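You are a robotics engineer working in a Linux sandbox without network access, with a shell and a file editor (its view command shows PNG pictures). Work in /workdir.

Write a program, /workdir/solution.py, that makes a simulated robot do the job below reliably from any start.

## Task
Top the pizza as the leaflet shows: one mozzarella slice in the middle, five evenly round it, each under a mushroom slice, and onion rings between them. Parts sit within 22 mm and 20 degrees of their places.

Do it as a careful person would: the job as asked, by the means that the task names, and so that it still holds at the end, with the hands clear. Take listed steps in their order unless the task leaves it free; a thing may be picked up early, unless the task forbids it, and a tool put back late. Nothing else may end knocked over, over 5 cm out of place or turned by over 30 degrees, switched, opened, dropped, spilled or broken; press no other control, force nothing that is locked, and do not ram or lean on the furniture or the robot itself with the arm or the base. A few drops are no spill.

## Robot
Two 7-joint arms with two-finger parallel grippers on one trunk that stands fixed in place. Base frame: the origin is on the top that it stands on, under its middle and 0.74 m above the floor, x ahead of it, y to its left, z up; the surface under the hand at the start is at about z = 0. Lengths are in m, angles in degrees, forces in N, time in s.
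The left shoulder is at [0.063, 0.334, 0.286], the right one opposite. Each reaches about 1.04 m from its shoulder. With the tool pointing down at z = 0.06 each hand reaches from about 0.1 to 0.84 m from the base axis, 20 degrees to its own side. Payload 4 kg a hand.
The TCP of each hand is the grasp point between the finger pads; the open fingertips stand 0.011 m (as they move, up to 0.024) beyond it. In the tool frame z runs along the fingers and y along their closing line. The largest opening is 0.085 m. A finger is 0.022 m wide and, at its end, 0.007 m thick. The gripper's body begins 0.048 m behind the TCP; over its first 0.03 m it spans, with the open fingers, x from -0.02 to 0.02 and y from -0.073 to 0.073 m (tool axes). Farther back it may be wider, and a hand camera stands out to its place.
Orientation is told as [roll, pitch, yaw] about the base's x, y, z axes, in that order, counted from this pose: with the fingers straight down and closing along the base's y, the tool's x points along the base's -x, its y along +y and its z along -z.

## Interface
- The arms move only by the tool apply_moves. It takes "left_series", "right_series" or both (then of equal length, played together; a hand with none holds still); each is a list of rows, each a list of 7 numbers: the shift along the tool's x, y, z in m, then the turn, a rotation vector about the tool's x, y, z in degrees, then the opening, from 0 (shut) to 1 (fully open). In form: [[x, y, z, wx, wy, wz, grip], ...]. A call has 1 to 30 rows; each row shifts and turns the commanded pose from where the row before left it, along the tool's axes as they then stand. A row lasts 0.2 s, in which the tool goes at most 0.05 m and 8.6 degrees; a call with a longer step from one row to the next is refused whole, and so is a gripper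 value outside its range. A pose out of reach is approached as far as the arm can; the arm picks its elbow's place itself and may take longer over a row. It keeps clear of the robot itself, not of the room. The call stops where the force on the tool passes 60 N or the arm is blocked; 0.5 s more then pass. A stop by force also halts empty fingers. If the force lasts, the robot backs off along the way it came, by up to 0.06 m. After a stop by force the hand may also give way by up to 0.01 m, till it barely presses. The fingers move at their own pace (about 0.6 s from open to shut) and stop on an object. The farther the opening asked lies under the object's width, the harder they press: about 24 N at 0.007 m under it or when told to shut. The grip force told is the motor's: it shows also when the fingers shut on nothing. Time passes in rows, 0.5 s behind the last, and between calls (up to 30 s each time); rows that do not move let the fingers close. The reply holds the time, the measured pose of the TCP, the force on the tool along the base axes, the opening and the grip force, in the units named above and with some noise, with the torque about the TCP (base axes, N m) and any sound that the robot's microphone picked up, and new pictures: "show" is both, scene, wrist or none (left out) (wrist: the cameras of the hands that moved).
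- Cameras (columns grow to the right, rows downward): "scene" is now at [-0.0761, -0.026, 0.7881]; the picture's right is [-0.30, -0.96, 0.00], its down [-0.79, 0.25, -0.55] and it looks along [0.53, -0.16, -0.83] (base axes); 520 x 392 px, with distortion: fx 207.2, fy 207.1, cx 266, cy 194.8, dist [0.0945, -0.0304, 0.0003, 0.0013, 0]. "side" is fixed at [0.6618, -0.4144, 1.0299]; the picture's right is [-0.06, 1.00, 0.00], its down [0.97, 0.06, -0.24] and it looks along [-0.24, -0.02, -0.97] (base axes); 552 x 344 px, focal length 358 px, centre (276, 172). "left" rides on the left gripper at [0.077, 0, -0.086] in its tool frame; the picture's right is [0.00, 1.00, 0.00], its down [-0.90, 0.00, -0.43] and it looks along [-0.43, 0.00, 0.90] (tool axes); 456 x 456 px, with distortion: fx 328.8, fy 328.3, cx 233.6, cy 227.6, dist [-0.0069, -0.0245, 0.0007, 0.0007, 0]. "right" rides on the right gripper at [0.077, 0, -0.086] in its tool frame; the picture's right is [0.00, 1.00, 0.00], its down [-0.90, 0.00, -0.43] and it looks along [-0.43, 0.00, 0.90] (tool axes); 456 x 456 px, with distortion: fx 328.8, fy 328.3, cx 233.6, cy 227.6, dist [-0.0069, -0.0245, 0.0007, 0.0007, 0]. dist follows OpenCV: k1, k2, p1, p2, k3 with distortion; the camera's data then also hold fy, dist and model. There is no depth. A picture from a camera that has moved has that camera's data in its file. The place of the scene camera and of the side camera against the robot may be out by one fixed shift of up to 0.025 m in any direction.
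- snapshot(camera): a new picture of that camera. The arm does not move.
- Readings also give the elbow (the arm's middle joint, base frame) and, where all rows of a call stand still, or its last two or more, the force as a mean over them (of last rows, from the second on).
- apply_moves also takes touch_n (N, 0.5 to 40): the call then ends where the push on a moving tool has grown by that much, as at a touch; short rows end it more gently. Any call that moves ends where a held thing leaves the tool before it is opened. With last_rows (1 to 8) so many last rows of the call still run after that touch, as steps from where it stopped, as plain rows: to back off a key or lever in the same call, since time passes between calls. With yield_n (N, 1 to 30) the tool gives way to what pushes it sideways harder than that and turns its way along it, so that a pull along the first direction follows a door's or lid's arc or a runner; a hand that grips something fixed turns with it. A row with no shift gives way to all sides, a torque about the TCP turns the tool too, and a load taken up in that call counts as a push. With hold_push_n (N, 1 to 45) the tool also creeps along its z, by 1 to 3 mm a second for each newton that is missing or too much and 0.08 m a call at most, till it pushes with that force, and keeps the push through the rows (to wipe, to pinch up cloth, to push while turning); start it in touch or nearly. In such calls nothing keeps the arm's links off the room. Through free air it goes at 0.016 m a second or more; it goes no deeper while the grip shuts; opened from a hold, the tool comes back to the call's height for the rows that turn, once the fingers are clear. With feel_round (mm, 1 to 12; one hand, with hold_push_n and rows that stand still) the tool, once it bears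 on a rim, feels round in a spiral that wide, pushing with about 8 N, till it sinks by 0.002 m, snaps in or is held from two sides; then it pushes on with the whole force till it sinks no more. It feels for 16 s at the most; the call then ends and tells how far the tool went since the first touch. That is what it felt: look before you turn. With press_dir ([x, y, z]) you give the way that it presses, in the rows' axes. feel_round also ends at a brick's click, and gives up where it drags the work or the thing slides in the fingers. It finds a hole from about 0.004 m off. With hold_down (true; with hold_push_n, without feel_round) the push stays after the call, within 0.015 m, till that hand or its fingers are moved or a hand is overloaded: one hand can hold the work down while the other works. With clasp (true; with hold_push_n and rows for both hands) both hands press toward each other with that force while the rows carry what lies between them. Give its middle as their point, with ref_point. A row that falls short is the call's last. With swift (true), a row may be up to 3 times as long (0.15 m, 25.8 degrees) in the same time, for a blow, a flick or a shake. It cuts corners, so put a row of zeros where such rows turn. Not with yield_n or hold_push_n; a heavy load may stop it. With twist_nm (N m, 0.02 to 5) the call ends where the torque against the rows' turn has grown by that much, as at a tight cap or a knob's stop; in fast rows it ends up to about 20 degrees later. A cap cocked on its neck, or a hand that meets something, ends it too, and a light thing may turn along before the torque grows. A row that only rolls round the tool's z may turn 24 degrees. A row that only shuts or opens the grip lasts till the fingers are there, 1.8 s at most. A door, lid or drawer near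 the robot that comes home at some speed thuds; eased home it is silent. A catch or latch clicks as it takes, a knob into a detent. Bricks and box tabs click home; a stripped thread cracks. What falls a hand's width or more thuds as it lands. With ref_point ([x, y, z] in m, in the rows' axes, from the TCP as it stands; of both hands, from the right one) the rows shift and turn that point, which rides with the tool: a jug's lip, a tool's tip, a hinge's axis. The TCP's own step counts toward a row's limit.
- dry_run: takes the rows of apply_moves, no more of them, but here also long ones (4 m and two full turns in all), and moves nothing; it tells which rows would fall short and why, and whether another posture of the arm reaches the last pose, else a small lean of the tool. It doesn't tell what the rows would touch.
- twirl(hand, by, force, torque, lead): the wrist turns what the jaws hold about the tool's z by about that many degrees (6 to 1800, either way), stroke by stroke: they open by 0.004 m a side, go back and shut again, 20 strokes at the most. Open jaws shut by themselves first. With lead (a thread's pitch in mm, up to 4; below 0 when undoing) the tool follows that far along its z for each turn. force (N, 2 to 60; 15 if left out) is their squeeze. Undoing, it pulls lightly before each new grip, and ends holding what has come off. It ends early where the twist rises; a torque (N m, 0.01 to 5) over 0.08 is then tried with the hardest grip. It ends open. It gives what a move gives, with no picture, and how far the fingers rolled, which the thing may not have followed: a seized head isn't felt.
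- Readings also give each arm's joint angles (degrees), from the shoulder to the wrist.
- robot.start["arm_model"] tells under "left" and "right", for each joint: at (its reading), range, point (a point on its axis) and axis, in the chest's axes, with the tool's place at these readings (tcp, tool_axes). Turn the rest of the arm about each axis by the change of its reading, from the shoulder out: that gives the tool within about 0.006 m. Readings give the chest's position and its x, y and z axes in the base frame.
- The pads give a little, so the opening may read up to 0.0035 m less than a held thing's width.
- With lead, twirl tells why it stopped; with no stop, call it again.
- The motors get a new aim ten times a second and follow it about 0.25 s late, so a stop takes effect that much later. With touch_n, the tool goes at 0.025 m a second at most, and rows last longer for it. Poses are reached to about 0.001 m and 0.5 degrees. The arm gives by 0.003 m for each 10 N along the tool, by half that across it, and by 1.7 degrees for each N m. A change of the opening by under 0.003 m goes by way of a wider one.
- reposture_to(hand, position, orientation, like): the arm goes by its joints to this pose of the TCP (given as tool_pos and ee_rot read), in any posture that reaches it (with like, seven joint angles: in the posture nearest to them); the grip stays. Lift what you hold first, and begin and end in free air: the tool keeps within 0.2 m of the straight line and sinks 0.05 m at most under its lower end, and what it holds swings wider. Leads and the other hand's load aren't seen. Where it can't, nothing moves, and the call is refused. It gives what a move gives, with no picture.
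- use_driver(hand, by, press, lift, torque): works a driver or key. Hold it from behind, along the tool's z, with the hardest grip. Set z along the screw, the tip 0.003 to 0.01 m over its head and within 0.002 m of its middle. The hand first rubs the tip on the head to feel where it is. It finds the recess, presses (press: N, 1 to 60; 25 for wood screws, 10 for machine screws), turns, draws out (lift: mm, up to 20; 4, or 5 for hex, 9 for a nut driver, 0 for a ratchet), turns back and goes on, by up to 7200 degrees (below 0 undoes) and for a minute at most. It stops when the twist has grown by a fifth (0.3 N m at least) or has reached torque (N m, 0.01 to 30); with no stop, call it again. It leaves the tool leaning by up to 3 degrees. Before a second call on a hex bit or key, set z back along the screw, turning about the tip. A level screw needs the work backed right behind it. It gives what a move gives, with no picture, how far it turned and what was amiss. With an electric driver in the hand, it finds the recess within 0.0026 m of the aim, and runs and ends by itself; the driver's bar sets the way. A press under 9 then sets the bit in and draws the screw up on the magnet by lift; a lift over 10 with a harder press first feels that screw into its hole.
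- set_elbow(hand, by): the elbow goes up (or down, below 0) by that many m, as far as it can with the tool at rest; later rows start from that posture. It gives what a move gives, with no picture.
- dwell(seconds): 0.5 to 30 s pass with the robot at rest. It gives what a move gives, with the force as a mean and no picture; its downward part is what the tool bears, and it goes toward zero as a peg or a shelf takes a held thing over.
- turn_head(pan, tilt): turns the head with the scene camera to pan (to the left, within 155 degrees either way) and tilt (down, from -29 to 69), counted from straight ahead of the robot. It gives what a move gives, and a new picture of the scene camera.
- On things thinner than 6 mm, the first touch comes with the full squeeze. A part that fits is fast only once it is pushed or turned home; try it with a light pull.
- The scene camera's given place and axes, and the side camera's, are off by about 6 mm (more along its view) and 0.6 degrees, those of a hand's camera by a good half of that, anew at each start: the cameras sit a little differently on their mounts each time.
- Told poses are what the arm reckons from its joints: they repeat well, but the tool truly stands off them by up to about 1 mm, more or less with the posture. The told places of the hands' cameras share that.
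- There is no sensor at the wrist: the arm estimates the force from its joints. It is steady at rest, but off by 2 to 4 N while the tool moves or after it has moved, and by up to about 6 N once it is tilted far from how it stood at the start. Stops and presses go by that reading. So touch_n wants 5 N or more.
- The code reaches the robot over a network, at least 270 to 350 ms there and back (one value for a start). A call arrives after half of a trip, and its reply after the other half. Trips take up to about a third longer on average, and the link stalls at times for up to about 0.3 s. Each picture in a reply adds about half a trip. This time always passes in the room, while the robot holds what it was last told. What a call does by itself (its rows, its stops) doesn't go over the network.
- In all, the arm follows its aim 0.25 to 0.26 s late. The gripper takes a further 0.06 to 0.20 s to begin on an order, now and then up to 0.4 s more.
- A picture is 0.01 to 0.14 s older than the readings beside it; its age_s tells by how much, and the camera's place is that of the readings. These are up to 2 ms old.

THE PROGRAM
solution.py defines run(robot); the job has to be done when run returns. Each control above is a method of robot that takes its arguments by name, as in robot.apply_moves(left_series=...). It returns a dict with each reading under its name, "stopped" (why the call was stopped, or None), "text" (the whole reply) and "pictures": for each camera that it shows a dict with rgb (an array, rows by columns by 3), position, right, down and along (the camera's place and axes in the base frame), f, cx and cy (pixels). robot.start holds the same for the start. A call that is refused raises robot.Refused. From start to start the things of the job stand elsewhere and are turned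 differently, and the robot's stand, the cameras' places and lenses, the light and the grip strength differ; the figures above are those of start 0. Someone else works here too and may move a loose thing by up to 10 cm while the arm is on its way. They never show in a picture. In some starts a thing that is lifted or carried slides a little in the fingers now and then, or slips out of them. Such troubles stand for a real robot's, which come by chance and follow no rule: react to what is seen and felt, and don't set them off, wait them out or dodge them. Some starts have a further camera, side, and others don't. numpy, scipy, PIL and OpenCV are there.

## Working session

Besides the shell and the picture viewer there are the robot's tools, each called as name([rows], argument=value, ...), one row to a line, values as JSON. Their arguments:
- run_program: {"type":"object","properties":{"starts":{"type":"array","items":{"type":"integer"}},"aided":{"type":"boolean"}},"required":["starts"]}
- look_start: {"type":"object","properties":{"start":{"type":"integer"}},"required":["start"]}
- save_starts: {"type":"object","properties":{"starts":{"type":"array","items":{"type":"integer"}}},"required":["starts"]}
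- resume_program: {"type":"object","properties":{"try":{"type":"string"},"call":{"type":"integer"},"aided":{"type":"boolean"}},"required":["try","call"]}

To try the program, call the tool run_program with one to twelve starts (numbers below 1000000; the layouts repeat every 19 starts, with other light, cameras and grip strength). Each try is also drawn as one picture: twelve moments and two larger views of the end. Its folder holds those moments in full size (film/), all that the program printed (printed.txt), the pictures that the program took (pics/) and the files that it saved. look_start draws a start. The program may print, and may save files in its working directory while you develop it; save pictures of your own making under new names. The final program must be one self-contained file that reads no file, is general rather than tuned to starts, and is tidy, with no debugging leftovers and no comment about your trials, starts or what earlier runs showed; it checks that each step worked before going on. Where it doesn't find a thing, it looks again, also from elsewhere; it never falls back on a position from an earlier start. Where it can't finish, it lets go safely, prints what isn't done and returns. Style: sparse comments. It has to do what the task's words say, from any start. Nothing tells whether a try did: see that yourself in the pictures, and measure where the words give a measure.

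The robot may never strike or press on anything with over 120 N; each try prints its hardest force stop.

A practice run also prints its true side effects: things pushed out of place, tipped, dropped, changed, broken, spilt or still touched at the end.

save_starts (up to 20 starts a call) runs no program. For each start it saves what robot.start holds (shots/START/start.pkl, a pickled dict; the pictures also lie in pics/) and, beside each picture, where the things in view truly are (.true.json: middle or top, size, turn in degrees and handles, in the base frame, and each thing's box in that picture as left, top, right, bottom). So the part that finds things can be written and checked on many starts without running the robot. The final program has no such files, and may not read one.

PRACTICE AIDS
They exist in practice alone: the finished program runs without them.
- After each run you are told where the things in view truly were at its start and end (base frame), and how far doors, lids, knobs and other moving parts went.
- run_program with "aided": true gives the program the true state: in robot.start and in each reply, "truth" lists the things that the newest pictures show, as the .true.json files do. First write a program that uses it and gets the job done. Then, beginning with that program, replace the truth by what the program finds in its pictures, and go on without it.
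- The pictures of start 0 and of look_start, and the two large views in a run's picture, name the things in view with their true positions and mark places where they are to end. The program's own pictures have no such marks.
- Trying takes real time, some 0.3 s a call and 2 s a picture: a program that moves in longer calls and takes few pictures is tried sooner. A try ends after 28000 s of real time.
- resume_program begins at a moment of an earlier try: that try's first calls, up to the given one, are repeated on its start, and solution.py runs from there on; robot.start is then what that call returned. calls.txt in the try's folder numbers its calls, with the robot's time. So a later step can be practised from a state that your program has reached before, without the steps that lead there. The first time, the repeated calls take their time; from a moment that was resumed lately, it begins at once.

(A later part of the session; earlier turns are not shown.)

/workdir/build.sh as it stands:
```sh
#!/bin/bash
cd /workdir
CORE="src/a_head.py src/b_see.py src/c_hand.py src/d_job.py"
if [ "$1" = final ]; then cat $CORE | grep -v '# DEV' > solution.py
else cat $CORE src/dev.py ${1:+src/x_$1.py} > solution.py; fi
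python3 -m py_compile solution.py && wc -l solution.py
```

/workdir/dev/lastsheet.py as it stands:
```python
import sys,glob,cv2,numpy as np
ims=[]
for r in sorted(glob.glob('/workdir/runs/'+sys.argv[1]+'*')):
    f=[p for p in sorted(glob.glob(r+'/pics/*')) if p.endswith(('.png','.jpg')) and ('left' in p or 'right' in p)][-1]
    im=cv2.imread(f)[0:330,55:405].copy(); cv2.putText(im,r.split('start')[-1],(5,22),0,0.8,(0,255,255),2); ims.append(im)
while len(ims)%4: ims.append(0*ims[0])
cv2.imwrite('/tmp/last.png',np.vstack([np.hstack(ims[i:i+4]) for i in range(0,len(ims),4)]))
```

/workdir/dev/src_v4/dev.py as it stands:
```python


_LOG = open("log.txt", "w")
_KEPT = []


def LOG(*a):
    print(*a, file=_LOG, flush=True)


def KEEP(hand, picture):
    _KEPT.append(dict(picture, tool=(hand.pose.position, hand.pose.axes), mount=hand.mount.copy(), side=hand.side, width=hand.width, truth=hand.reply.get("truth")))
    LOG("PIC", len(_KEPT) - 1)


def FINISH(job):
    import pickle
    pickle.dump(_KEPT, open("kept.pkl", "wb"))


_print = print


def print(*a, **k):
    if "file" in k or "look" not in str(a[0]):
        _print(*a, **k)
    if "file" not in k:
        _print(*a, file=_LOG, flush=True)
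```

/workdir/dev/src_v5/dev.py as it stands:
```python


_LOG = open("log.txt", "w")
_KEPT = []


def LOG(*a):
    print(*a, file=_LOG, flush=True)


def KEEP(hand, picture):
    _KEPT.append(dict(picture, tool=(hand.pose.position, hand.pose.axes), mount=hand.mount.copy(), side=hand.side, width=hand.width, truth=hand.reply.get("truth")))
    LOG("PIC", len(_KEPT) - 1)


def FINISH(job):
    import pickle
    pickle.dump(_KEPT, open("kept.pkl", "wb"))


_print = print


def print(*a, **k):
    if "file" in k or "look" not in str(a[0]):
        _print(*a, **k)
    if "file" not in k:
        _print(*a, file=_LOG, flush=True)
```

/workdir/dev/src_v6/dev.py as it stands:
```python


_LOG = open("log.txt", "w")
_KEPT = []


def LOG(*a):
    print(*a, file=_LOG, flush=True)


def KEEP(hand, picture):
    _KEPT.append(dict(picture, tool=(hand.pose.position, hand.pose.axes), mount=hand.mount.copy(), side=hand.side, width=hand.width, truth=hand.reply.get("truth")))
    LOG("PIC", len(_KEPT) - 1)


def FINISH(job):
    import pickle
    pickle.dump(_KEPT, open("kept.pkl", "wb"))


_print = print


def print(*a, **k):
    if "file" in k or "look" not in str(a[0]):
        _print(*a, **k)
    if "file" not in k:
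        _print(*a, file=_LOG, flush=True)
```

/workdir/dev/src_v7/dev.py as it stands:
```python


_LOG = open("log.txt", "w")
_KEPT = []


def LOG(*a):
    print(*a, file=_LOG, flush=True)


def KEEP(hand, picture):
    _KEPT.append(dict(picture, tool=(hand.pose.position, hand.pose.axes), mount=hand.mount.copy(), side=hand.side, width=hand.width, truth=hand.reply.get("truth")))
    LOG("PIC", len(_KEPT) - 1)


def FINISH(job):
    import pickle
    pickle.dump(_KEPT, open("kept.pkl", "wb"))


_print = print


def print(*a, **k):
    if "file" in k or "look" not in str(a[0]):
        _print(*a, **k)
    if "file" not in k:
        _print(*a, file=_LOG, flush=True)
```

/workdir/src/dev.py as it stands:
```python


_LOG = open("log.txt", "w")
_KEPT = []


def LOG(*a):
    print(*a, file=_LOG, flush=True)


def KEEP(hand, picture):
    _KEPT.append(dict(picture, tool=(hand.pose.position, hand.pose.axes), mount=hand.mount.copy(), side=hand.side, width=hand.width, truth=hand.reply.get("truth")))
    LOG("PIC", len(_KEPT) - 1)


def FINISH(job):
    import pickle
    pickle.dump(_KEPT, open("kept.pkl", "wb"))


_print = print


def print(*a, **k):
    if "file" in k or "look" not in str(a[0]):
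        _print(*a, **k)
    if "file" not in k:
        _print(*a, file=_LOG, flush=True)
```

run_program(starts=[138,139,140,141,142,143,144,145,146,147])

```text
start 138: the program ran to its end; ended at 466 s after 204 calls; force stops 0; side effects: none; picture: runs/045_start138/film.png
truly, at the start (base frame, m): pizza base middle [0.443, -0.231, 0.008], turned -46.0 degrees; mozzarella slice middle [0.147, -0.066, 0.017], turned 157.0 degrees; mozzarella slice middle [0.212, -0.125, 0.017], turned -136.0 degrees; mozzarella slice middle [0.208, 0.001, 0.017], turned -69.0 degrees; mozzarella slice middle [0.272, -0.059, 0.017], turned -2.0 degrees; mozzarella slice middle [0.269, 0.067, 0.017], turned 65.0 degrees; mozzarella slice middle [0.333, 0.007, 0.017], turned 132.0 degrees; mushroom slice middle [0.526, -0.438, 0.017], turned 155.0 degrees; mushroom slice middle [0.574, -0.486, 0.017], turned -138.0 degrees; mushroom slice middle [0.622, -0.535, 0.017], turned -71.0 degrees; mushroom slice middle [0.577, -0.388, 0.017], turned -4.0 degrees; mushroom slice middle [0.626, -0.436, 0.017], turned 63.0 degrees; onion ring middle [0.628, -0.337, 0.017], turned 155.0 degrees; onion ring middle [0.676, -0.385, 0.017], turned -138.0 degrees; onion ring middle [0.724, -0.433, 0.017], turned -71.0 degrees; onion ring middle [0.679, -0.286, 0.017], turned -4.0 degrees
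truly, at the end (base frame, m): pizza base middle [0.443, -0.231, 0.008], turned -46.0 degrees; mozzarella slice middle [0.431, -0.304, 0.015], turned -45.0 degrees; mozzarella slice middle [0.409, -0.164, 0.015], turned -58.0 degrees; mozzarella slice middle [0.496, -0.178, 0.015], turned -47.0 degrees; mozzarella slice middle [0.442, -0.227, 0.015], turned -49.0 degrees; mozzarella slice middle [0.367, -0.241, 0.015], turned -50.0 degrees; mozzarella slice middle [0.51, -0.266, 0.015], turned -50.0 degrees; mushroom slice middle [0.43, -0.303, 0.024], turned 171.0 degrees; mushroom slice middle [0.509, -0.265, 0.024], turned -118.0 degrees; mushroom slice middle [0.497, -0.178, 0.024], turned -46.0 degrees; mushroom slice middle [0.409, -0.164, 0.024], turned 26.0 degrees; mushroom slice middle [0.369, -0.242, 0.024], turned 98.0 degrees; onion ring middle [0.458, -0.136, 0.015], turned 173.0 degrees; onion ring middle [0.375, -0.299, 0.015], turned -154.0 degrees; onion ring middle [0.486, -0.316, 0.015], turned -56.0 degrees; onion ring middle [0.538, -0.217, 0.015], turned 6.0 degrees
The mozzarella slice was not found as expected; looking again.
The mozzarella slice was not found as expected; looking again.
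The pizza is topped.

start 139: the program ran to its end; ended at 570 s after 267 calls; force stops 0; side effects: none; picture: runs/045_start139/film.png
truly, at the start (base frame, m): pizza base middle [0.354, 0.031, 0.008], turned -93.0 degrees; mozzarella slice middle [0.258, 0.354, 0.017], turned 108.0 degrees; mozzarella slice middle [0.256, 0.266, 0.017], turned 175.0 degrees; mozzarella slice middle [0.348, 0.351, 0.017], turned -118.0 degrees; mozzarella slice middle [0.346, 0.263, 0.017], turned -51.0 degrees; mozzarella slice middle [0.438, 0.349, 0.017], turned 16.0 degrees; mozzarella slice middle [0.436, 0.261, 0.017], turned 83.0 degrees; mushroom slice middle [0.265, -0.19, 0.017], turned 109.0 degrees; mushroom slice middle [0.263, -0.258, 0.017], turned 176.0 degrees; mushroom slice middle [0.261, -0.326, 0.017], turned -117.0 degrees; mushroom slice middle [0.336, -0.193, 0.017], turned -50.0 degrees; mushroom slice middle [0.335, -0.261, 0.017], turned 17.0 degrees; onion ring middle [0.409, -0.194, 0.017], turned 109.0 degrees; onion ring middle [0.407, -0.262, 0.017], turned 176.0 degrees; onion ring middle [0.405, -0.33, 0.017], turned -117.0 degrees; onion ring middle [0.481, -0.196, 0.017], turned -50.0 degrees
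truly, at the end (base frame, m): pizza base middle [0.354, 0.031, 0.008], turned -93.0 degrees; mozzarella slice middle [0.292, -0.011, 0.015], turned -89.0 degrees; mozzarella slice middle [0.377, 0.104, 0.015], turned -93.0 degrees; mozzarella slice middle [0.429, 0.031, 0.015], turned -92.0 degrees; mozzarella slice middle [0.353, 0.031, 0.015], turned -91.0 degrees; mozzarella slice middle [0.293, 0.075, 0.015], turned -86.0 degrees; mozzarella slice middle [0.376, -0.04, 0.015], turned -93.0 degrees; mushroom slice middle [0.292, -0.012, 0.024], turned 126.0 degrees; mushroom slice middle [0.378, -0.042, 0.024], turned -163.0 degrees; mushroom slice middle [0.428, 0.031, 0.024], turned -91.0 degrees; mushroom slice middle [0.378, 0.101, 0.024], turned -18.0 degrees; mushroom slice middle [0.295, 0.075, 0.024], turned 54.0 degrees; onion ring middle [0.258, 0.03, 0.015], turned 153.0 degrees; onion ring middle [0.323, -0.061, 0.015], turned 162.0 degrees; onion ring middle [0.324, 0.121, 0.015], turned -84.0 degrees; onion ring middle [0.432, 0.088, 0.015], turned 18.0 degrees
The onion ring was not found as expected; looking again.
The pizza is topped.

start 140: the program ran to its end; ended at 457 s after 197 calls; force stops 0; side effects: none; picture: runs/045_start140/film.png
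truly, at the start (base frame, m): pizza base middle [0.341, 0.032, 0.008], turned -90.0 degrees; mozzarella slice middle [0.257, 0.349, 0.017], turned 115.0 degrees; mozzarella slice middle [0.264, 0.261, 0.017], turned -178.0 degrees; mozzarella slice middle [0.347, 0.356, 0.017], turned -111.0 degrees; mozzarella slice middle [0.354, 0.269, 0.017], turned -44.0 degrees; mozzarella slice middle [0.436, 0.364, 0.017], turned 23.0 degrees; mozzarella slice middle [0.444, 0.276, 0.017], turned 90.0 degrees; mushroom slice middle [0.263, -0.182, 0.017], turned 110.0 degrees; mushroom slice middle [0.262, -0.249, 0.017], turned 177.0 degrees; mushroom slice middle [0.262, -0.318, 0.017], turned -116.0 degrees; mushroom slice middle [0.334, -0.182, 0.017], turned -49.0 degrees; mushroom slice middle [0.334, -0.25, 0.017], turned 18.0 degrees; onion ring middle [0.406, -0.182, 0.017], turned 110.0 degrees; onion ring middle [0.406, -0.25, 0.017], turned 177.0 degrees; onion ring middle [0.406, -0.318, 0.017], turned -116.0 degrees; onion ring middle [0.478, -0.182, 0.017], turned -49.0 degrees
truly, at the end (base frame, m): pizza base middle [0.341, 0.032, 0.008], turned -90.0 degrees; mozzarella slice middle [0.278, -0.01, 0.015], turned -95.0 degrees; mozzarella slice middle [0.365, 0.103, 0.015], turned -88.0 degrees; mozzarella slice middle [0.417, 0.03, 0.015], turned -83.0 degrees; mozzarella slice middle [0.341, 0.031, 0.015], turned -93.0 degrees; mozzarella slice middle [0.282, 0.075, 0.015], turned -94.0 degrees; mozzarella slice middle [0.363, -0.04, 0.015], turned -94.0 degrees; mushroom slice middle [0.28, -0.013, 0.024], turned 125.0 degrees; mushroom slice middle [0.363, -0.042, 0.024], turned -163.0 degrees; mushroom slice middle [0.417, 0.031, 0.024], turned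 -91.0 degrees; mushroom slice middle [0.366, 0.101, 0.024], turned -19.0 degrees; mushroom slice middle [0.281, 0.076, 0.024], turned 53.0 degrees; onion ring middle [0.312, -0.059, 0.015], turned 123.0 degrees; onion ring middle [0.42, 0.087, 0.015], turned -163.0 degrees; onion ring middle [0.245, 0.033, 0.015], turned -46.0 degrees; onion ring middle [0.418, -0.026, 0.015], turned -41.0 degrees
The pizza is topped.

start 141: the program ran to its end; ended at 458 s after 207 calls; force stops 0; side effects: none; picture: runs/045_start141/film.png
truly, at the start (base frame, m): pizza base middle [0.354, 0.032, 0.008], turned -88.0 degrees; mozzarella slice middle [0.27, 0.352, 0.017], turned 107.0 degrees; mozzarella slice middle [0.264, 0.264, 0.017], turned 174.0 degrees; mozzarella slice middle [0.359, 0.346, 0.017], turned -119.0 degrees; mozzarella slice middle [0.354, 0.259, 0.017], turned -52.0 degrees; mozzarella slice middle [0.449, 0.341, 0.017], turned 15.0 degrees; mozzarella slice middle [0.444, 0.253, 0.017], turned 82.0 degrees; mushroom slice middle [0.263, -0.182, 0.017], turned 110.0 degrees; mushroom slice middle [0.262, -0.249, 0.017], turned 177.0 degrees; mushroom slice middle [0.262, -0.318, 0.017], turned -116.0 degrees; mushroom slice middle [0.334, -0.182, 0.017], turned -49.0 degrees; mushroom slice middle [0.334, -0.25, 0.017], turned 18.0 degrees; onion ring middle [0.406, -0.182, 0.017], turned 110.0 degrees; onion ring middle [0.406, -0.25, 0.017], turned 177.0 degrees; onion ring middle [0.406, -0.318, 0.017], turned -116.0 degrees; onion ring middle [0.478, -0.182, 0.017], turned -49.0 degrees
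truly, at the end (base frame, m): pizza base middle [0.354, 0.032, 0.008], turned -88.0 degrees; mozzarella slice middle [0.294, -0.01, 0.015], turned -49.0 degrees; mozzarella slice middle [0.378, 0.104, 0.015], turned -98.0 degrees; mozzarella slice middle [0.429, 0.032, 0.015], turned -86.0 degrees; mozzarella slice middle [0.354, 0.033, 0.015], turned -92.0 degrees; mozzarella slice middle [0.294, 0.077, 0.015], turned -86.0 degrees; mozzarella slice middle [0.376, -0.039, 0.015], turned -89.0 degrees; mushroom slice middle [0.291, -0.012, 0.024], turned 126.0 degrees; mushroom slice middle [0.375, -0.04, 0.024], turned -162.0 degrees; mushroom slice middle [0.428, 0.032, 0.024], turned -91.0 degrees; mushroom slice middle [0.377, 0.102, 0.024], turned -18.0 degrees; mushroom slice middle [0.293, 0.076, 0.024], turned 54.0 degrees; onion ring middle [0.258, 0.033, 0.015], turned 96.0 degrees; onion ring middle [0.432, 0.088, 0.015], turned -162.0 degrees; onion ring middle [0.432, -0.023, 0.015], turned -78.0 degrees; onion ring middle [0.324, -0.058, 0.015], turned -36.0 degrees
The mozzarella slice was not found as expected; looking again.
The mozzarella slice was not found as expected; looking again.
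The pizza is topped.

start 142: the program ran to its end; ended at 505 s after 211 calls; force stops 0; side effects: none; picture: runs/045_start142/film.png
truly, at the start (base frame, m): pizza base middle [0.382, -0.283, 0.008], turned -45.0 degrees; mozzarella slice middle [0.094, -0.125, 0.017], turned 159.0 degrees; mozzarella slice middle [0.161, -0.182, 0.017], turned -134.0 degrees; mozzarella slice middle [0.152, -0.056, 0.017], turned -67.0 degrees; mozzarella slice middle [0.219, -0.113, 0.017], turned 0.0 degrees; mozzarella slice middle [0.211, 0.012, 0.017], turned 67.0 degrees; mozzarella slice middle [0.278, -0.045, 0.017], turned 134.0 degrees; mushroom slice middle [0.456, -0.509, 0.017], turned 155.0 degrees; mushroom slice middle [0.503, -0.557, 0.017], turned -138.0 degrees; mushroom slice middle [0.551, -0.605, 0.017], turned -71.0 degrees; mushroom slice middle [0.506, -0.459, 0.017], turned -4.0 degrees; mushroom slice middle [0.555, -0.507, 0.017], turned 63.0 degrees; onion ring middle [0.557, -0.407, 0.017], turned 155.0 degrees; onion ring middle [0.605, -0.455, 0.017], turned -138.0 degrees; onion ring middle [0.653, -0.503, 0.017], turned -71.0 degrees; onion ring middle [0.608, -0.356, 0.017], turned -4.0 degrees
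truly, at the end (base frame, m): pizza base middle [0.382, -0.283, 0.008], turned -45.0 degrees; mozzarella slice middle [0.371, -0.357, 0.015], turned -45.0 degrees; mozzarella slice middle [0.435, -0.23, 0.015], turned -43.0 degrees; mozzarella slice middle [0.308, -0.294, 0.015], turned -42.0 degrees; mozzarella slice middle [0.381, -0.286, 0.015], turned -47.0 degrees; mozzarella slice middle [0.448, -0.316, 0.015], turned -41.0 degrees; mozzarella slice middle [0.347, -0.217, 0.015], turned -50.0 degrees; mushroom slice middle [0.369, -0.357, 0.024], turned 171.0 degrees; mushroom slice middle [0.449, -0.317, 0.024], turned -117.0 degrees; mushroom slice middle [0.435, -0.23, 0.024], turned -45.0 degrees; mushroom slice middle [0.349, -0.216, 0.024], turned 27.0 degrees; mushroom slice middle [0.308, -0.293, 0.024], turned 99.0 degrees; onion ring middle [0.398, -0.188, 0.015], turned 174.0 degrees; onion ring middle [0.425, -0.37, 0.015], turned -126.0 degrees; onion ring middle [0.297, -0.24, 0.015], turned -21.0 degrees; onion ring middle [0.477, -0.269, 0.015], turned 21.0 degrees
The mushroom slice was not found as expected; looking again.
The pizza is topped.

start 143: the program ran to its end; ended at 439 s after 187 calls; force stops 0; side effects: none; picture: runs/045_start143/film.png
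truly, at the start (base frame, m): pizza base middle [0.4, -0.176, 0.008], turned -45.0 degrees; mozzarella slice middle [0.127, -0.01, 0.017], turned 156.0 degrees; mozzarella slice middle [0.191, -0.071, 0.017], turned -137.0 degrees; mozzarella slice middle [0.19, 0.055, 0.017], turned -70.0 degrees; mozzarella slice middle [0.253, -0.006, 0.017], turned -3.0 degrees; mozzarella slice middle [0.252, 0.12, 0.017], turned 64.0 degrees; mozzarella slice middle [0.315, 0.059, 0.017], turned 131.0 degrees; mushroom slice middle [0.502, -0.415, 0.017], turned 157.0 degrees; mushroom slice middle [0.551, -0.462, 0.017], turned -136.0 degrees; mushroom slice middle [0.6, -0.509, 0.017], turned -69.0 degrees; mushroom slice middle [0.551, -0.363, 0.017], turned -2.0 degrees; mushroom slice middle [0.601, -0.41, 0.017], turned 65.0 degrees; onion ring middle [0.601, -0.311, 0.017], turned 157.0 degrees; onion ring middle [0.65, -0.358, 0.017], turned -136.0 degrees; onion ring middle [0.699, -0.404, 0.017], turned -69.0 degrees; onion ring middle [0.65, -0.258, 0.017], turned -2.0 degrees
truly, at the end (base frame, m): pizza base middle [0.4, -0.176, 0.008], turned -45.0 degrees; mozzarella slice middle [0.389, -0.249, 0.015], turned -47.0 degrees; mozzarella slice middle [0.366, -0.108, 0.015], turned -44.0 degrees; mozzarella slice middle [0.325, -0.186, 0.015], turned -44.0 degrees; mozzarella slice middle [0.398, -0.176, 0.015], turned -46.0 degrees; mozzarella slice middle [0.453, -0.123, 0.015], turned -48.0 degrees; mozzarella slice middle [0.467, -0.209, 0.015], turned -48.0 degrees; mushroom slice middle [0.388, -0.248, 0.024], turned 171.0 degrees; mushroom slice middle [0.468, -0.208, 0.024], turned -116.0 degrees; mushroom slice middle [0.452, -0.121, 0.024],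 turned -44.0 degrees; mushroom slice middle [0.366, -0.108, 0.024], turned 27.0 degrees; mushroom slice middle [0.328, -0.186, 0.024], turned 99.0 degrees; onion ring middle [0.494, -0.161, 0.015], turned -132.0 degrees; onion ring middle [0.315, -0.13, 0.015], turned -91.0 degrees; onion ring middle [0.334, -0.243, 0.015], turned -81.0 degrees; onion ring middle [0.445, -0.259, 0.015], turned 10.0 degrees
The pizza is topped.

start 144: the program ran to its end; ended at 448 s after 193 calls; force stops 0; side effects: none; picture: runs/045_start144/film.png
truly, at the start (base frame, m): pizza base middle [0.43, -0.23, 0.008], turned -49.0 degrees; mozzarella slice middle [0.157, -0.056, 0.017], turned 159.0 degrees; mozzarella slice middle [0.223, -0.114, 0.017], turned -134.0 degrees; mozzarella slice middle [0.216, 0.012, 0.017], turned -67.0 degrees; mozzarella slice middle [0.282, -0.046, 0.017], turned 0.0 degrees; mozzarella slice middle [0.275, 0.08, 0.017], turned 67.0 degrees; mozzarella slice middle [0.342, 0.022, 0.017], turned 134.0 degrees; mushroom slice middle [0.532, -0.441, 0.017], turned 150.0 degrees; mushroom slice middle [0.575, -0.494, 0.017], turned -143.0 degrees; mushroom slice middle [0.618, -0.546, 0.017], turned -76.0 degrees; mushroom slice middle [0.587, -0.396, 0.017], turned -9.0 degrees; mushroom slice middle [0.631, -0.448, 0.017], turned 58.0 degrees; onion ring middle [0.642, -0.35, 0.017], turned 150.0 degrees; onion ring middle [0.686, -0.402, 0.017], turned -143.0 degrees; onion ring middle [0.729, -0.454, 0.017], turned -76.0 degrees; onion ring middle [0.697, -0.304, 0.017], turned -9.0 degrees
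truly, at the end (base frame, m): pizza base middle [0.43, -0.23, 0.008], turned -49.0 degrees; mozzarella slice middle [0.42, -0.303, 0.015], turned -44.0 degrees; mozzarella slice middle [0.396, -0.163, 0.015], turned -44.0 degrees; mozzarella slice middle [0.484, -0.176, 0.015], turned -47.0 degrees; mozzarella slice middle [0.429, -0.229, 0.015], turned -41.0 degrees; mozzarella slice middle [0.357, -0.242, 0.015], turned -48.0 degrees; mozzarella slice middle [0.497, -0.264, 0.015], turned -49.0 degrees; mushroom slice middle [0.42, -0.303, 0.024], turned 171.0 degrees; mushroom slice middle [0.499, -0.264, 0.024], turned -116.0 degrees; mushroom slice middle [0.483, -0.176, 0.024], turned -45.0 degrees; mushroom slice middle [0.395, -0.164, 0.024], turned 27.0 degrees; mushroom slice middle [0.357, -0.243, 0.024], turned 99.0 degrees; onion ring middle [0.364, -0.299, 0.015], turned 136.0 degrees; onion ring middle [0.476, -0.315, 0.015], turned -130.0 degrees; onion ring middle [0.346, -0.186, 0.015], turned -18.0 degrees; onion ring middle [0.526, -0.215, 0.015], turned -12.0 degrees
The pizza is topped.

start 145: the program ran to its end; ended at 574 s after 237 calls; force stops 0; side effects: none; picture: runs/045_start145/film.png
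truly, at the start (base frame, m): pizza base middle [0.36, 0.021, 0.008], turned -90.0 degrees; mozzarella slice middle [0.284, 0.358, 0.017], turned 108.0 degrees; mozzarella slice middle [0.281, 0.27, 0.017], turned 175.0 degrees; mozzarella slice middle [0.374, 0.355, 0.017], turned -118.0 degrees; mozzarella slice middle [0.371, 0.267, 0.017], turned -51.0 degrees; mozzarella slice middle [0.464, 0.352, 0.017], turned 16.0 degrees; mozzarella slice middle [0.461, 0.264, 0.017], turned 83.0 degrees; mushroom slice middle [0.258, -0.204, 0.017], turned 113.0 degrees; mushroom slice middle [0.26, -0.272, 0.017], turned 180.0 degrees; mushroom slice middle [0.263, -0.34, 0.017], turned -113.0 degrees; mushroom slice middle [0.329, -0.202, 0.017], turned -46.0 degrees; mushroom slice middle [0.332, -0.27, 0.017], turned 21.0 degrees; onion ring middle [0.401, -0.198, 0.017], turned 113.0 degrees; onion ring middle [0.404, -0.266, 0.017], turned 180.0 degrees; onion ring middle [0.407, -0.334, 0.017], turned -113.0 degrees; onion ring middle [0.473, -0.195, 0.017], turned -46.0 degrees
truly, at the end (base frame, m): pizza base middle [0.36, 0.021, 0.008], turned -90.0 degrees; mozzarella slice middle [0.301, -0.02, 0.015], turned -52.0 degrees; mozzarella slice middle [0.384, 0.092, 0.015], turned -93.0 degrees; mozzarella slice middle [0.436, 0.022, 0.015], turned -93.0 degrees; mozzarella slice middle [0.361, 0.021, 0.015], turned -96.0 degrees; mozzarella slice middle [0.301, 0.067, 0.015], turned -94.0 degrees; mozzarella slice middle [0.382, -0.05, 0.015], turned -95.0 degrees; mushroom slice middle [0.298, -0.022, 0.024], turned 126.0 degrees; mushroom slice middle [0.382, -0.052, 0.024], turned -162.0 degrees; mushroom slice middle [0.436, 0.021, 0.024], turned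 -90.0 degrees; mushroom slice middle [0.383, 0.092, 0.024], turned -19.0 degrees; mushroom slice middle [0.299, 0.066, 0.024], turned 54.0 degrees; onion ring middle [0.264, 0.021, 0.015], turned 159.0 degrees; onion ring middle [0.438, 0.077, 0.015], turned -89.0 degrees; onion ring middle [0.438, -0.035, 0.015], turned -76.0 degrees; onion ring middle [0.33, 0.112, 0.015], turned -1.0 degrees
The mozzarella slice slipped out of the fingers; looking for it.
The mozzarella slice slipped out of the fingers; looking for it.
The mozzarella slice was not found as expected; looking again.
The pizza is topped.

start 146: the program ran to its end; ended at 517 s after 226 calls; force stops 0; side effects: none; picture: runs/045_start146/film.png
truly, at the start (base frame, m): pizza base middle [0.336, -0.249, 0.008], turned -46.0 degrees; mozzarella slice middle [0.043, -0.113, 0.017], turned 155.0 degrees; mozzarella slice middle [0.105, -0.176, 0.017], turned -138.0 degrees; mozzarella slice middle [0.107, -0.05, 0.017], turned -71.0 degrees; mozzarella slice middle [0.169, -0.113, 0.017], turned -4.0 degrees; mozzarella slice middle [0.171, 0.013, 0.017], turned 63.0 degrees; mozzarella slice middle [0.233, -0.049, 0.017], turned 130.0 degrees; mushroom slice middle [0.428, -0.482, 0.017], turned 153.0 degrees; mushroom slice middle [0.474, -0.532, 0.017], turned -140.0 degrees; mushroom slice middle [0.52, -0.583, 0.017], turned -73.0 degrees; mushroom slice middle [0.481, -0.434, 0.017], turned -6.0 degrees; mushroom slice middle [0.528, -0.484, 0.017], turned 61.0 degrees; onion ring middle [0.534, -0.385, 0.017], turned 153.0 degrees; onion ring middle [0.58, -0.435, 0.017], turned -140.0 degrees; onion ring middle [0.626, -0.485, 0.017], turned -73.0 degrees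; onion ring middle [0.587, -0.336, 0.017], turned -6.0 degrees
truly, at the end (base frame, m): pizza base middle [0.336, -0.249, 0.008], turned -46.0 degrees; mozzarella slice middle [0.327, -0.324, 0.015], turned -39.0 degrees; mozzarella slice middle [0.387, -0.196, 0.015], turned -41.0 degrees; mozzarella slice middle [0.301, -0.184, 0.015], turned -48.0 degrees; mozzarella slice middle [0.404, -0.279, 0.015], turned -47.0 degrees; mozzarella slice middle [0.336, -0.249, 0.015], turned -56.0 degrees; mozzarella slice middle [0.263, -0.261, 0.015], turned -43.0 degrees; mushroom slice middle [0.327, -0.324, 0.024], turned 172.0 degrees; mushroom slice middle [0.404, -0.282, 0.024], turned -115.0 degrees; mushroom slice middle [0.388, -0.196, 0.024], turned -44.0 degrees; mushroom slice middle [0.301, -0.184, 0.024], turned 28.0 degrees; mushroom slice middle [0.262, -0.264, 0.024], turned 101.0 degrees; onion ring middle [0.432, -0.234, 0.015], turned -118.0 degrees; onion ring middle [0.381, -0.335, 0.015], turned -128.0 degrees; onion ring middle [0.249, -0.208, 0.015], turned -22.0 degrees; onion ring middle [0.269, -0.319, 0.015], turned -21.0 degrees
The mozzarella slice was not found as expected; looking again.
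The mozzarella slice was not found as expected; looking again.
The mozzarella slice slipped out of the fingers; looking for it.
The pizza is topped.

start 147: the program ran to its end; ended at 468 s after 201 calls; force stops 0; side effects: none; picture: runs/045_start147/film.png
truly, at the start (base frame, m): pizza base middle [0.404, -0.25, 0.008], turned -44.0 degrees; mozzarella slice middle [0.125, -0.083, 0.017], turned 153.0 degrees; mozzarella slice middle [0.185, -0.147, 0.017], turned -140.0 degrees; mozzarella slice middle [0.19, -0.021, 0.017], turned -73.0 degrees; mozzarella slice middle [0.251, -0.085, 0.017], turned -6.0 degrees; mozzarella slice middle [0.256, 0.041, 0.017], turned 61.0 degrees; mozzarella slice middle [0.316, -0.023, 0.017], turned 128.0 degrees; mushroom slice middle [0.491, -0.473, 0.017], turned 155.0 degrees; mushroom slice middle [0.538, -0.521, 0.017], turned -138.0 degrees; mushroom slice middle [0.586, -0.57, 0.017], turned -71.0 degrees; mushroom slice middle [0.542, -0.423, 0.017], turned -4.0 degrees; mushroom slice middle [0.59, -0.471, 0.017], turned 63.0 degrees; onion ring middle [0.593, -0.372, 0.017], turned 155.0 degrees; onion ring middle [0.641, -0.42, 0.017], turned -138.0 degrees; onion ring middle [0.689, -0.468, 0.017], turned -71.0 degrees; onion ring middle [0.643, -0.321, 0.017], turned -4.0 degrees
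truly, at the end (base frame, m): pizza base middle [0.404, -0.25, 0.008], turned -44.0 degrees; mozzarella slice middle [0.394, -0.325, 0.015], turned -44.0 degrees; mozzarella slice middle [0.332, -0.263, 0.015], turned -47.0 degrees; mozzarella slice middle [0.457, -0.197, 0.015], turned -44.0 degrees; mozzarella slice middle [0.407, -0.249, 0.015], turned -45.0 degrees; mozzarella slice middle [0.37, -0.184, 0.015], turned -44.0 degrees; mozzarella slice middle [0.472, -0.284, 0.015], turned -44.0 degrees; mushroom slice middle [0.393, -0.324, 0.024], turned 172.0 degrees; mushroom slice middle [0.472, -0.283, 0.024], turned -117.0 degrees; mushroom slice middle [0.458, -0.197, 0.024], turned -44.0 degrees; mushroom slice middle [0.369, -0.184, 0.024], turned 28.0 degrees; mushroom slice middle [0.331, -0.264, 0.024], turned 100.0 degrees; onion ring middle [0.319, -0.208, 0.015], turned -166.0 degrees; onion ring middle [0.337, -0.318, 0.015], turned -151.0 degrees; onion ring middle [0.449, -0.336, 0.015], turned -60.0 degrees; onion ring middle [0.499, -0.234, 0.015], turned 11.0 degrees
The onion ring was not found as expected; looking again.
The pizza is topped.
```

```bash
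cd /workdir && cmp solution.py dev/final_v3.py && python3 dev/lastsheet.py 045
```

```text
(no output)
```

View /tmp/last.png

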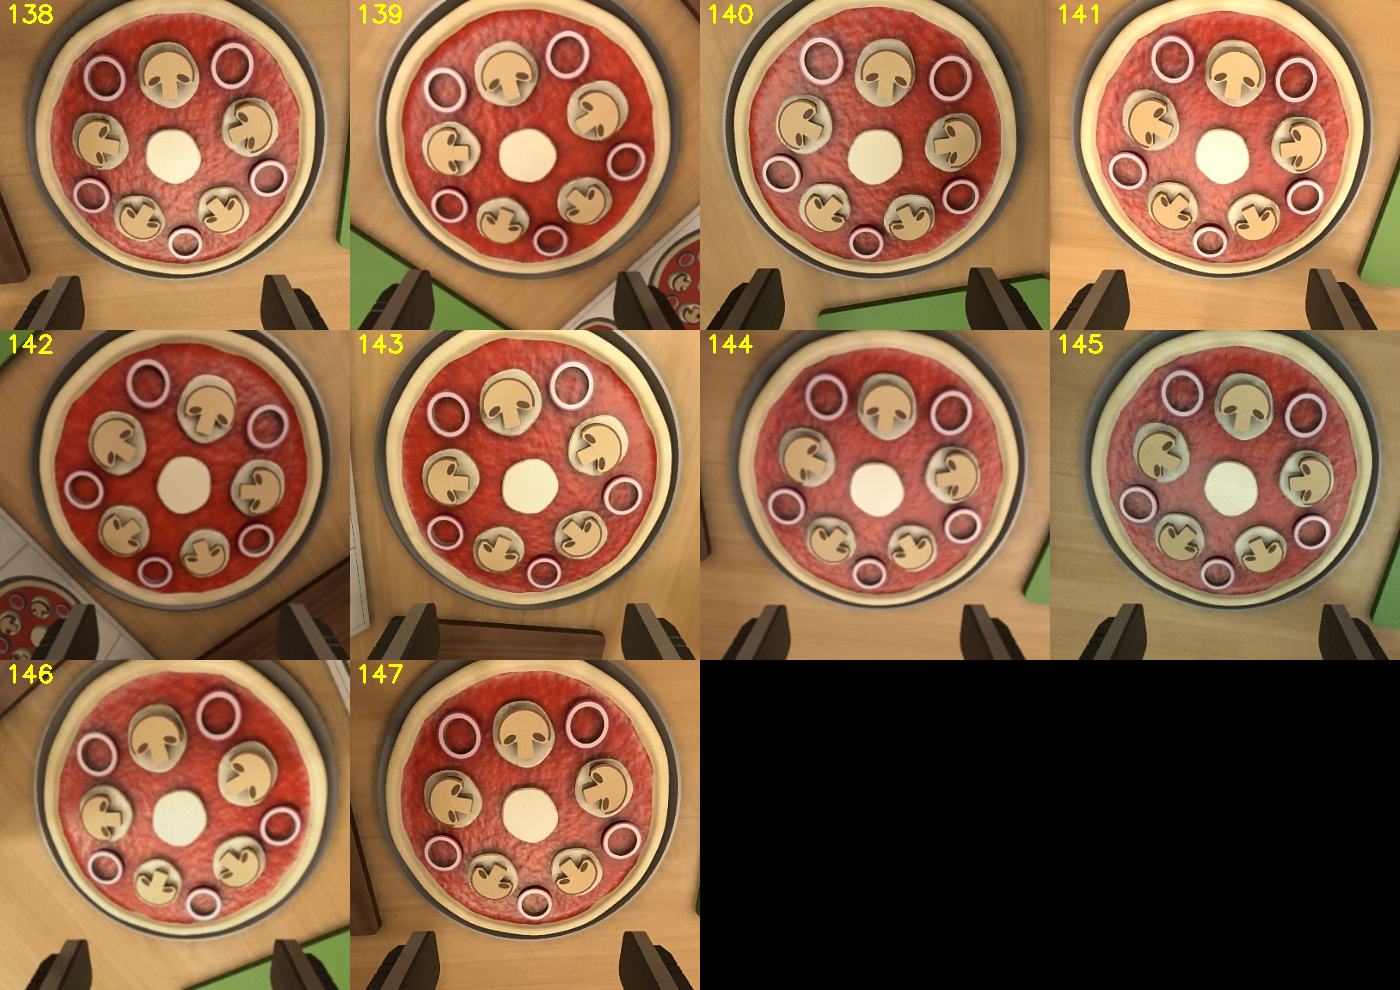

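```bash
cd /workdir && ./build.sh
```

```text
1455 solution.py
```

run_program(starts=[141,145], aided=true)

```text
start 141: the program ran to its end; ended at 455 s after 197 calls; force stops 0; side effects: none; picture: runs/046_start141/film.png
truly, at the start (base frame, m): pizza base middle [0.354, 0.032, 0.008], turned -88.0 degrees; mozzarella slice middle [0.27, 0.352, 0.017], turned 107.0 degrees; mozzarella slice middle [0.264, 0.264, 0.017], turned 174.0 degrees; mozzarella slice middle [0.359, 0.346, 0.017], turned -119.0 degrees; mozzarella slice middle [0.354, 0.259, 0.017], turned -52.0 degrees; mozzarella slice middle [0.449, 0.341, 0.017], turned 15.0 degrees; mozzarella slice middle [0.444, 0.253, 0.017], turned 82.0 degrees; mushroom slice middle [0.263, -0.182, 0.017], turned 110.0 degrees; mushroom slice middle [0.262, -0.249, 0.017], turned 177.0 degrees; mushroom slice middle [0.262, -0.318, 0.017], turned -116.0 degrees; mushroom slice middle [0.334, -0.182, 0.017], turned -49.0 degrees; mushroom slice middle [0.334, -0.25, 0.017], turned 18.0 degrees; onion ring middle [0.406, -0.182, 0.017], turned 110.0 degrees; onion ring middle [0.406, -0.25, 0.017], turned 177.0 degrees; onion ring middle [0.406, -0.318, 0.017], turned -116.0 degrees; onion ring middle [0.478, -0.182, 0.017], turned -49.0 degrees
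truly, at the end (base frame, m): pizza base middle [0.354, 0.032, 0.008], turned -88.0 degrees; mozzarella slice middle [0.293, -0.011, 0.015], turned -96.0 degrees; mozzarella slice middle [0.377, 0.103, 0.015], turned -95.0 degrees; mozzarella slice middle [0.429, 0.031, 0.015], turned -85.0 degrees; mozzarella slice middle [0.353, 0.032, 0.015], turned -93.0 degrees; mozzarella slice middle [0.293, 0.078, 0.015], turned -94.0 degrees; mozzarella slice middle [0.376, -0.038, 0.015], turned -88.0 degrees; mushroom slice middle [0.292, -0.011, 0.024], turned 125.0 degrees; mushroom slice middle [0.376, -0.039, 0.024], turned -162.0 degrees; mushroom slice middle [0.43, 0.032, 0.024], turned -90.0 degrees; mushroom slice middle [0.377, 0.102, 0.024], turned -18.0 degrees; mushroom slice middle [0.293, 0.077, 0.024], turned 54.0 degrees; onion ring middle [0.432, 0.088, 0.015], turned 128.0 degrees; onion ring middle [0.257, 0.032, 0.015], turned 175.0 degrees; onion ring middle [0.432, -0.024, 0.015], turned -80.0 degrees; onion ring middle [0.324, -0.059, 0.015], turned -33.0 degrees
The pizza is topped.

start 145: the program ran to its end; ended at 500 s after 200 calls; force stops 0; side effects: none; picture: runs/046_start145/film.png
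truly, at the start (base frame, m): pizza base middle [0.36, 0.021, 0.008], turned -90.0 degrees; mozzarella slice middle [0.284, 0.358, 0.017], turned 108.0 degrees; mozzarella slice middle [0.281, 0.27, 0.017], turned 175.0 degrees; mozzarella slice middle [0.374, 0.355, 0.017], turned -118.0 degrees; mozzarella slice middle [0.371, 0.267, 0.017], turned -51.0 degrees; mozzarella slice middle [0.464, 0.352, 0.017], turned 16.0 degrees; mozzarella slice middle [0.461, 0.264, 0.017], turned 83.0 degrees; mushroom slice middle [0.258, -0.204, 0.017], turned 113.0 degrees; mushroom slice middle [0.26, -0.272, 0.017], turned 180.0 degrees; mushroom slice middle [0.263, -0.34, 0.017], turned -113.0 degrees; mushroom slice middle [0.329, -0.202, 0.017], turned -46.0 degrees; mushroom slice middle [0.332, -0.27, 0.017], turned 21.0 degrees; onion ring middle [0.401, -0.198, 0.017], turned 113.0 degrees; onion ring middle [0.404, -0.266, 0.017], turned 180.0 degrees; onion ring middle [0.407, -0.334, 0.017], turned -113.0 degrees; onion ring middle [0.473, -0.195, 0.017], turned -46.0 degrees
truly, at the end (base frame, m): pizza base middle [0.36, 0.021, 0.008], turned -90.0 degrees; mozzarella slice middle [0.301, -0.022, 0.015], turned -96.0 degrees; mozzarella slice middle [0.383, 0.093, 0.015], turned -86.0 degrees; mozzarella slice middle [0.436, 0.021, 0.015], turned -93.0 degrees; mozzarella slice middle [0.361, 0.023, 0.015], turned -92.0 degrees; mozzarella slice middle [0.3, 0.066, 0.015], turned -85.0 degrees; mozzarella slice middle [0.383, -0.051, 0.015], turned -93.0 degrees; mushroom slice middle [0.298, -0.022, 0.024], turned 126.0 degrees; mushroom slice middle [0.381, -0.052, 0.024], turned -162.0 degrees; mushroom slice middle [0.435, 0.021, 0.024], turned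 -90.0 degrees; mushroom slice middle [0.384, 0.092, 0.024], turned -19.0 degrees; mushroom slice middle [0.299, 0.065, 0.024], turned 54.0 degrees; onion ring middle [0.264, 0.021, 0.015], turned 95.0 degrees; onion ring middle [0.438, 0.076, 0.015], turned -161.0 degrees; onion ring middle [0.438, -0.036, 0.015], turned -74.0 degrees; onion ring middle [0.33, -0.071, 0.015], turned -38.0 degrees
The pizza is topped.
```

```bash
cd /workdir && ./build.sh final; python3 dev/check.py 046; for r in runs/046_*; do echo == $r; grep -a "mozz\|hover\|TURN\|PIC\|in hand" $r/log.txt | cut -c1-230 | awk '/PLAN.*mushroom/ {exit} {print}' | grep -a -B3 -A12 "TURN\|PLAN.*\[2[0-9][0-9]\. 35"; done
```

```text
1405 solution.py
046_start141 OK  mozz 6: 4mm yaw 8 tilt 0 | mush 5: 4mm yaw 3 tilt 0 | onio 4: 4mm tilt 0
046_start145 OK  mozz 6: 2mm yaw 6 tilt 0 | mush 5: 3mm yaw 1 tilt 0 | onio 4: 1mm tilt 0
== runs/046_start141
   in hand [-0.1  0.9  0. ] -0.3 score 0.57
PIC 18
   mozzarella slice [(429, 32, 20, -91, 0.94), (377, 104, 20, -99, 0.93), (376, -37, 20, -85, 0.93), (353, 33, 20, -91, 0.92), (294, 79, 20, -97, 0.91)]
PLAN left mozzarella slice [269. 352.  22.] tilt 0 angle 75 slot 2 216 twist 3 -140 lean 6.3 6.2 cost 4.6
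PIC 19
   hover [-0.4 -0.6  0.1] -10.2 score 0.93
PIC 20
   in hand [ 0.7  0.5 -0.1] -55.7 score 0.68
PIC 21
   mozzarella slice [(376, -37, 20, -93, 0.94), (352, 33, 20, -98, 0.94), (376, 104, 20, -101, 0.94), (294, 79, 20, -97, 0.94), (293, -10, 20, -100, 0.94), (429, 31, 20, -80, 0.94)]
PIC 22
   mozzarella slice []
PIC 23
   hover [0.4 0.1 0. ] -1.0 score 0.92
PIC 24
   in hand [ 0.1 -0.6  0. ] -0.2 score 0.87
== runs/046_start145
   in hand [-0.8  2.3  0.1] 149.0 score 0.48
PIC 18
   mozzarella slice [(437, 22, 20, -97, 0.95), (383, -50, 20, -94, 0.94), (384, 94, 20, -86, 0.94), (362, 24, 20, -90, 0.94), (301, 66, 20, -89, 0.93)]
PLAN left mozzarella slice [285. 359.  22.] tilt 0 angle 75 slot 2 216 twist 1 -139 lean 3.8 3.7 cost 3.5
PIC 19
   hover [-0.3 -0.2  0.1] -6.6 score 0.95
PIC 20
   in hand [ 4.1  1.6 -0.2] -27.3 score 0.62
PIC 21
   mozzarella slice [(361, 24, 20, -97, 0.95), (383, -50, 20, -90, 0.95), (384, 94, 20, -84, 0.95), (301, -21, 20, -99, 0.95), (301, 66, 20, -87, 0.95), (436, 22, 20, -97, 0.95)]
PIC 22
   mozzarella slice [(381, -59, 20, -90, 0.73)]
PIC 23
PIC 24
   mozzarella slice []
PIC 25
```

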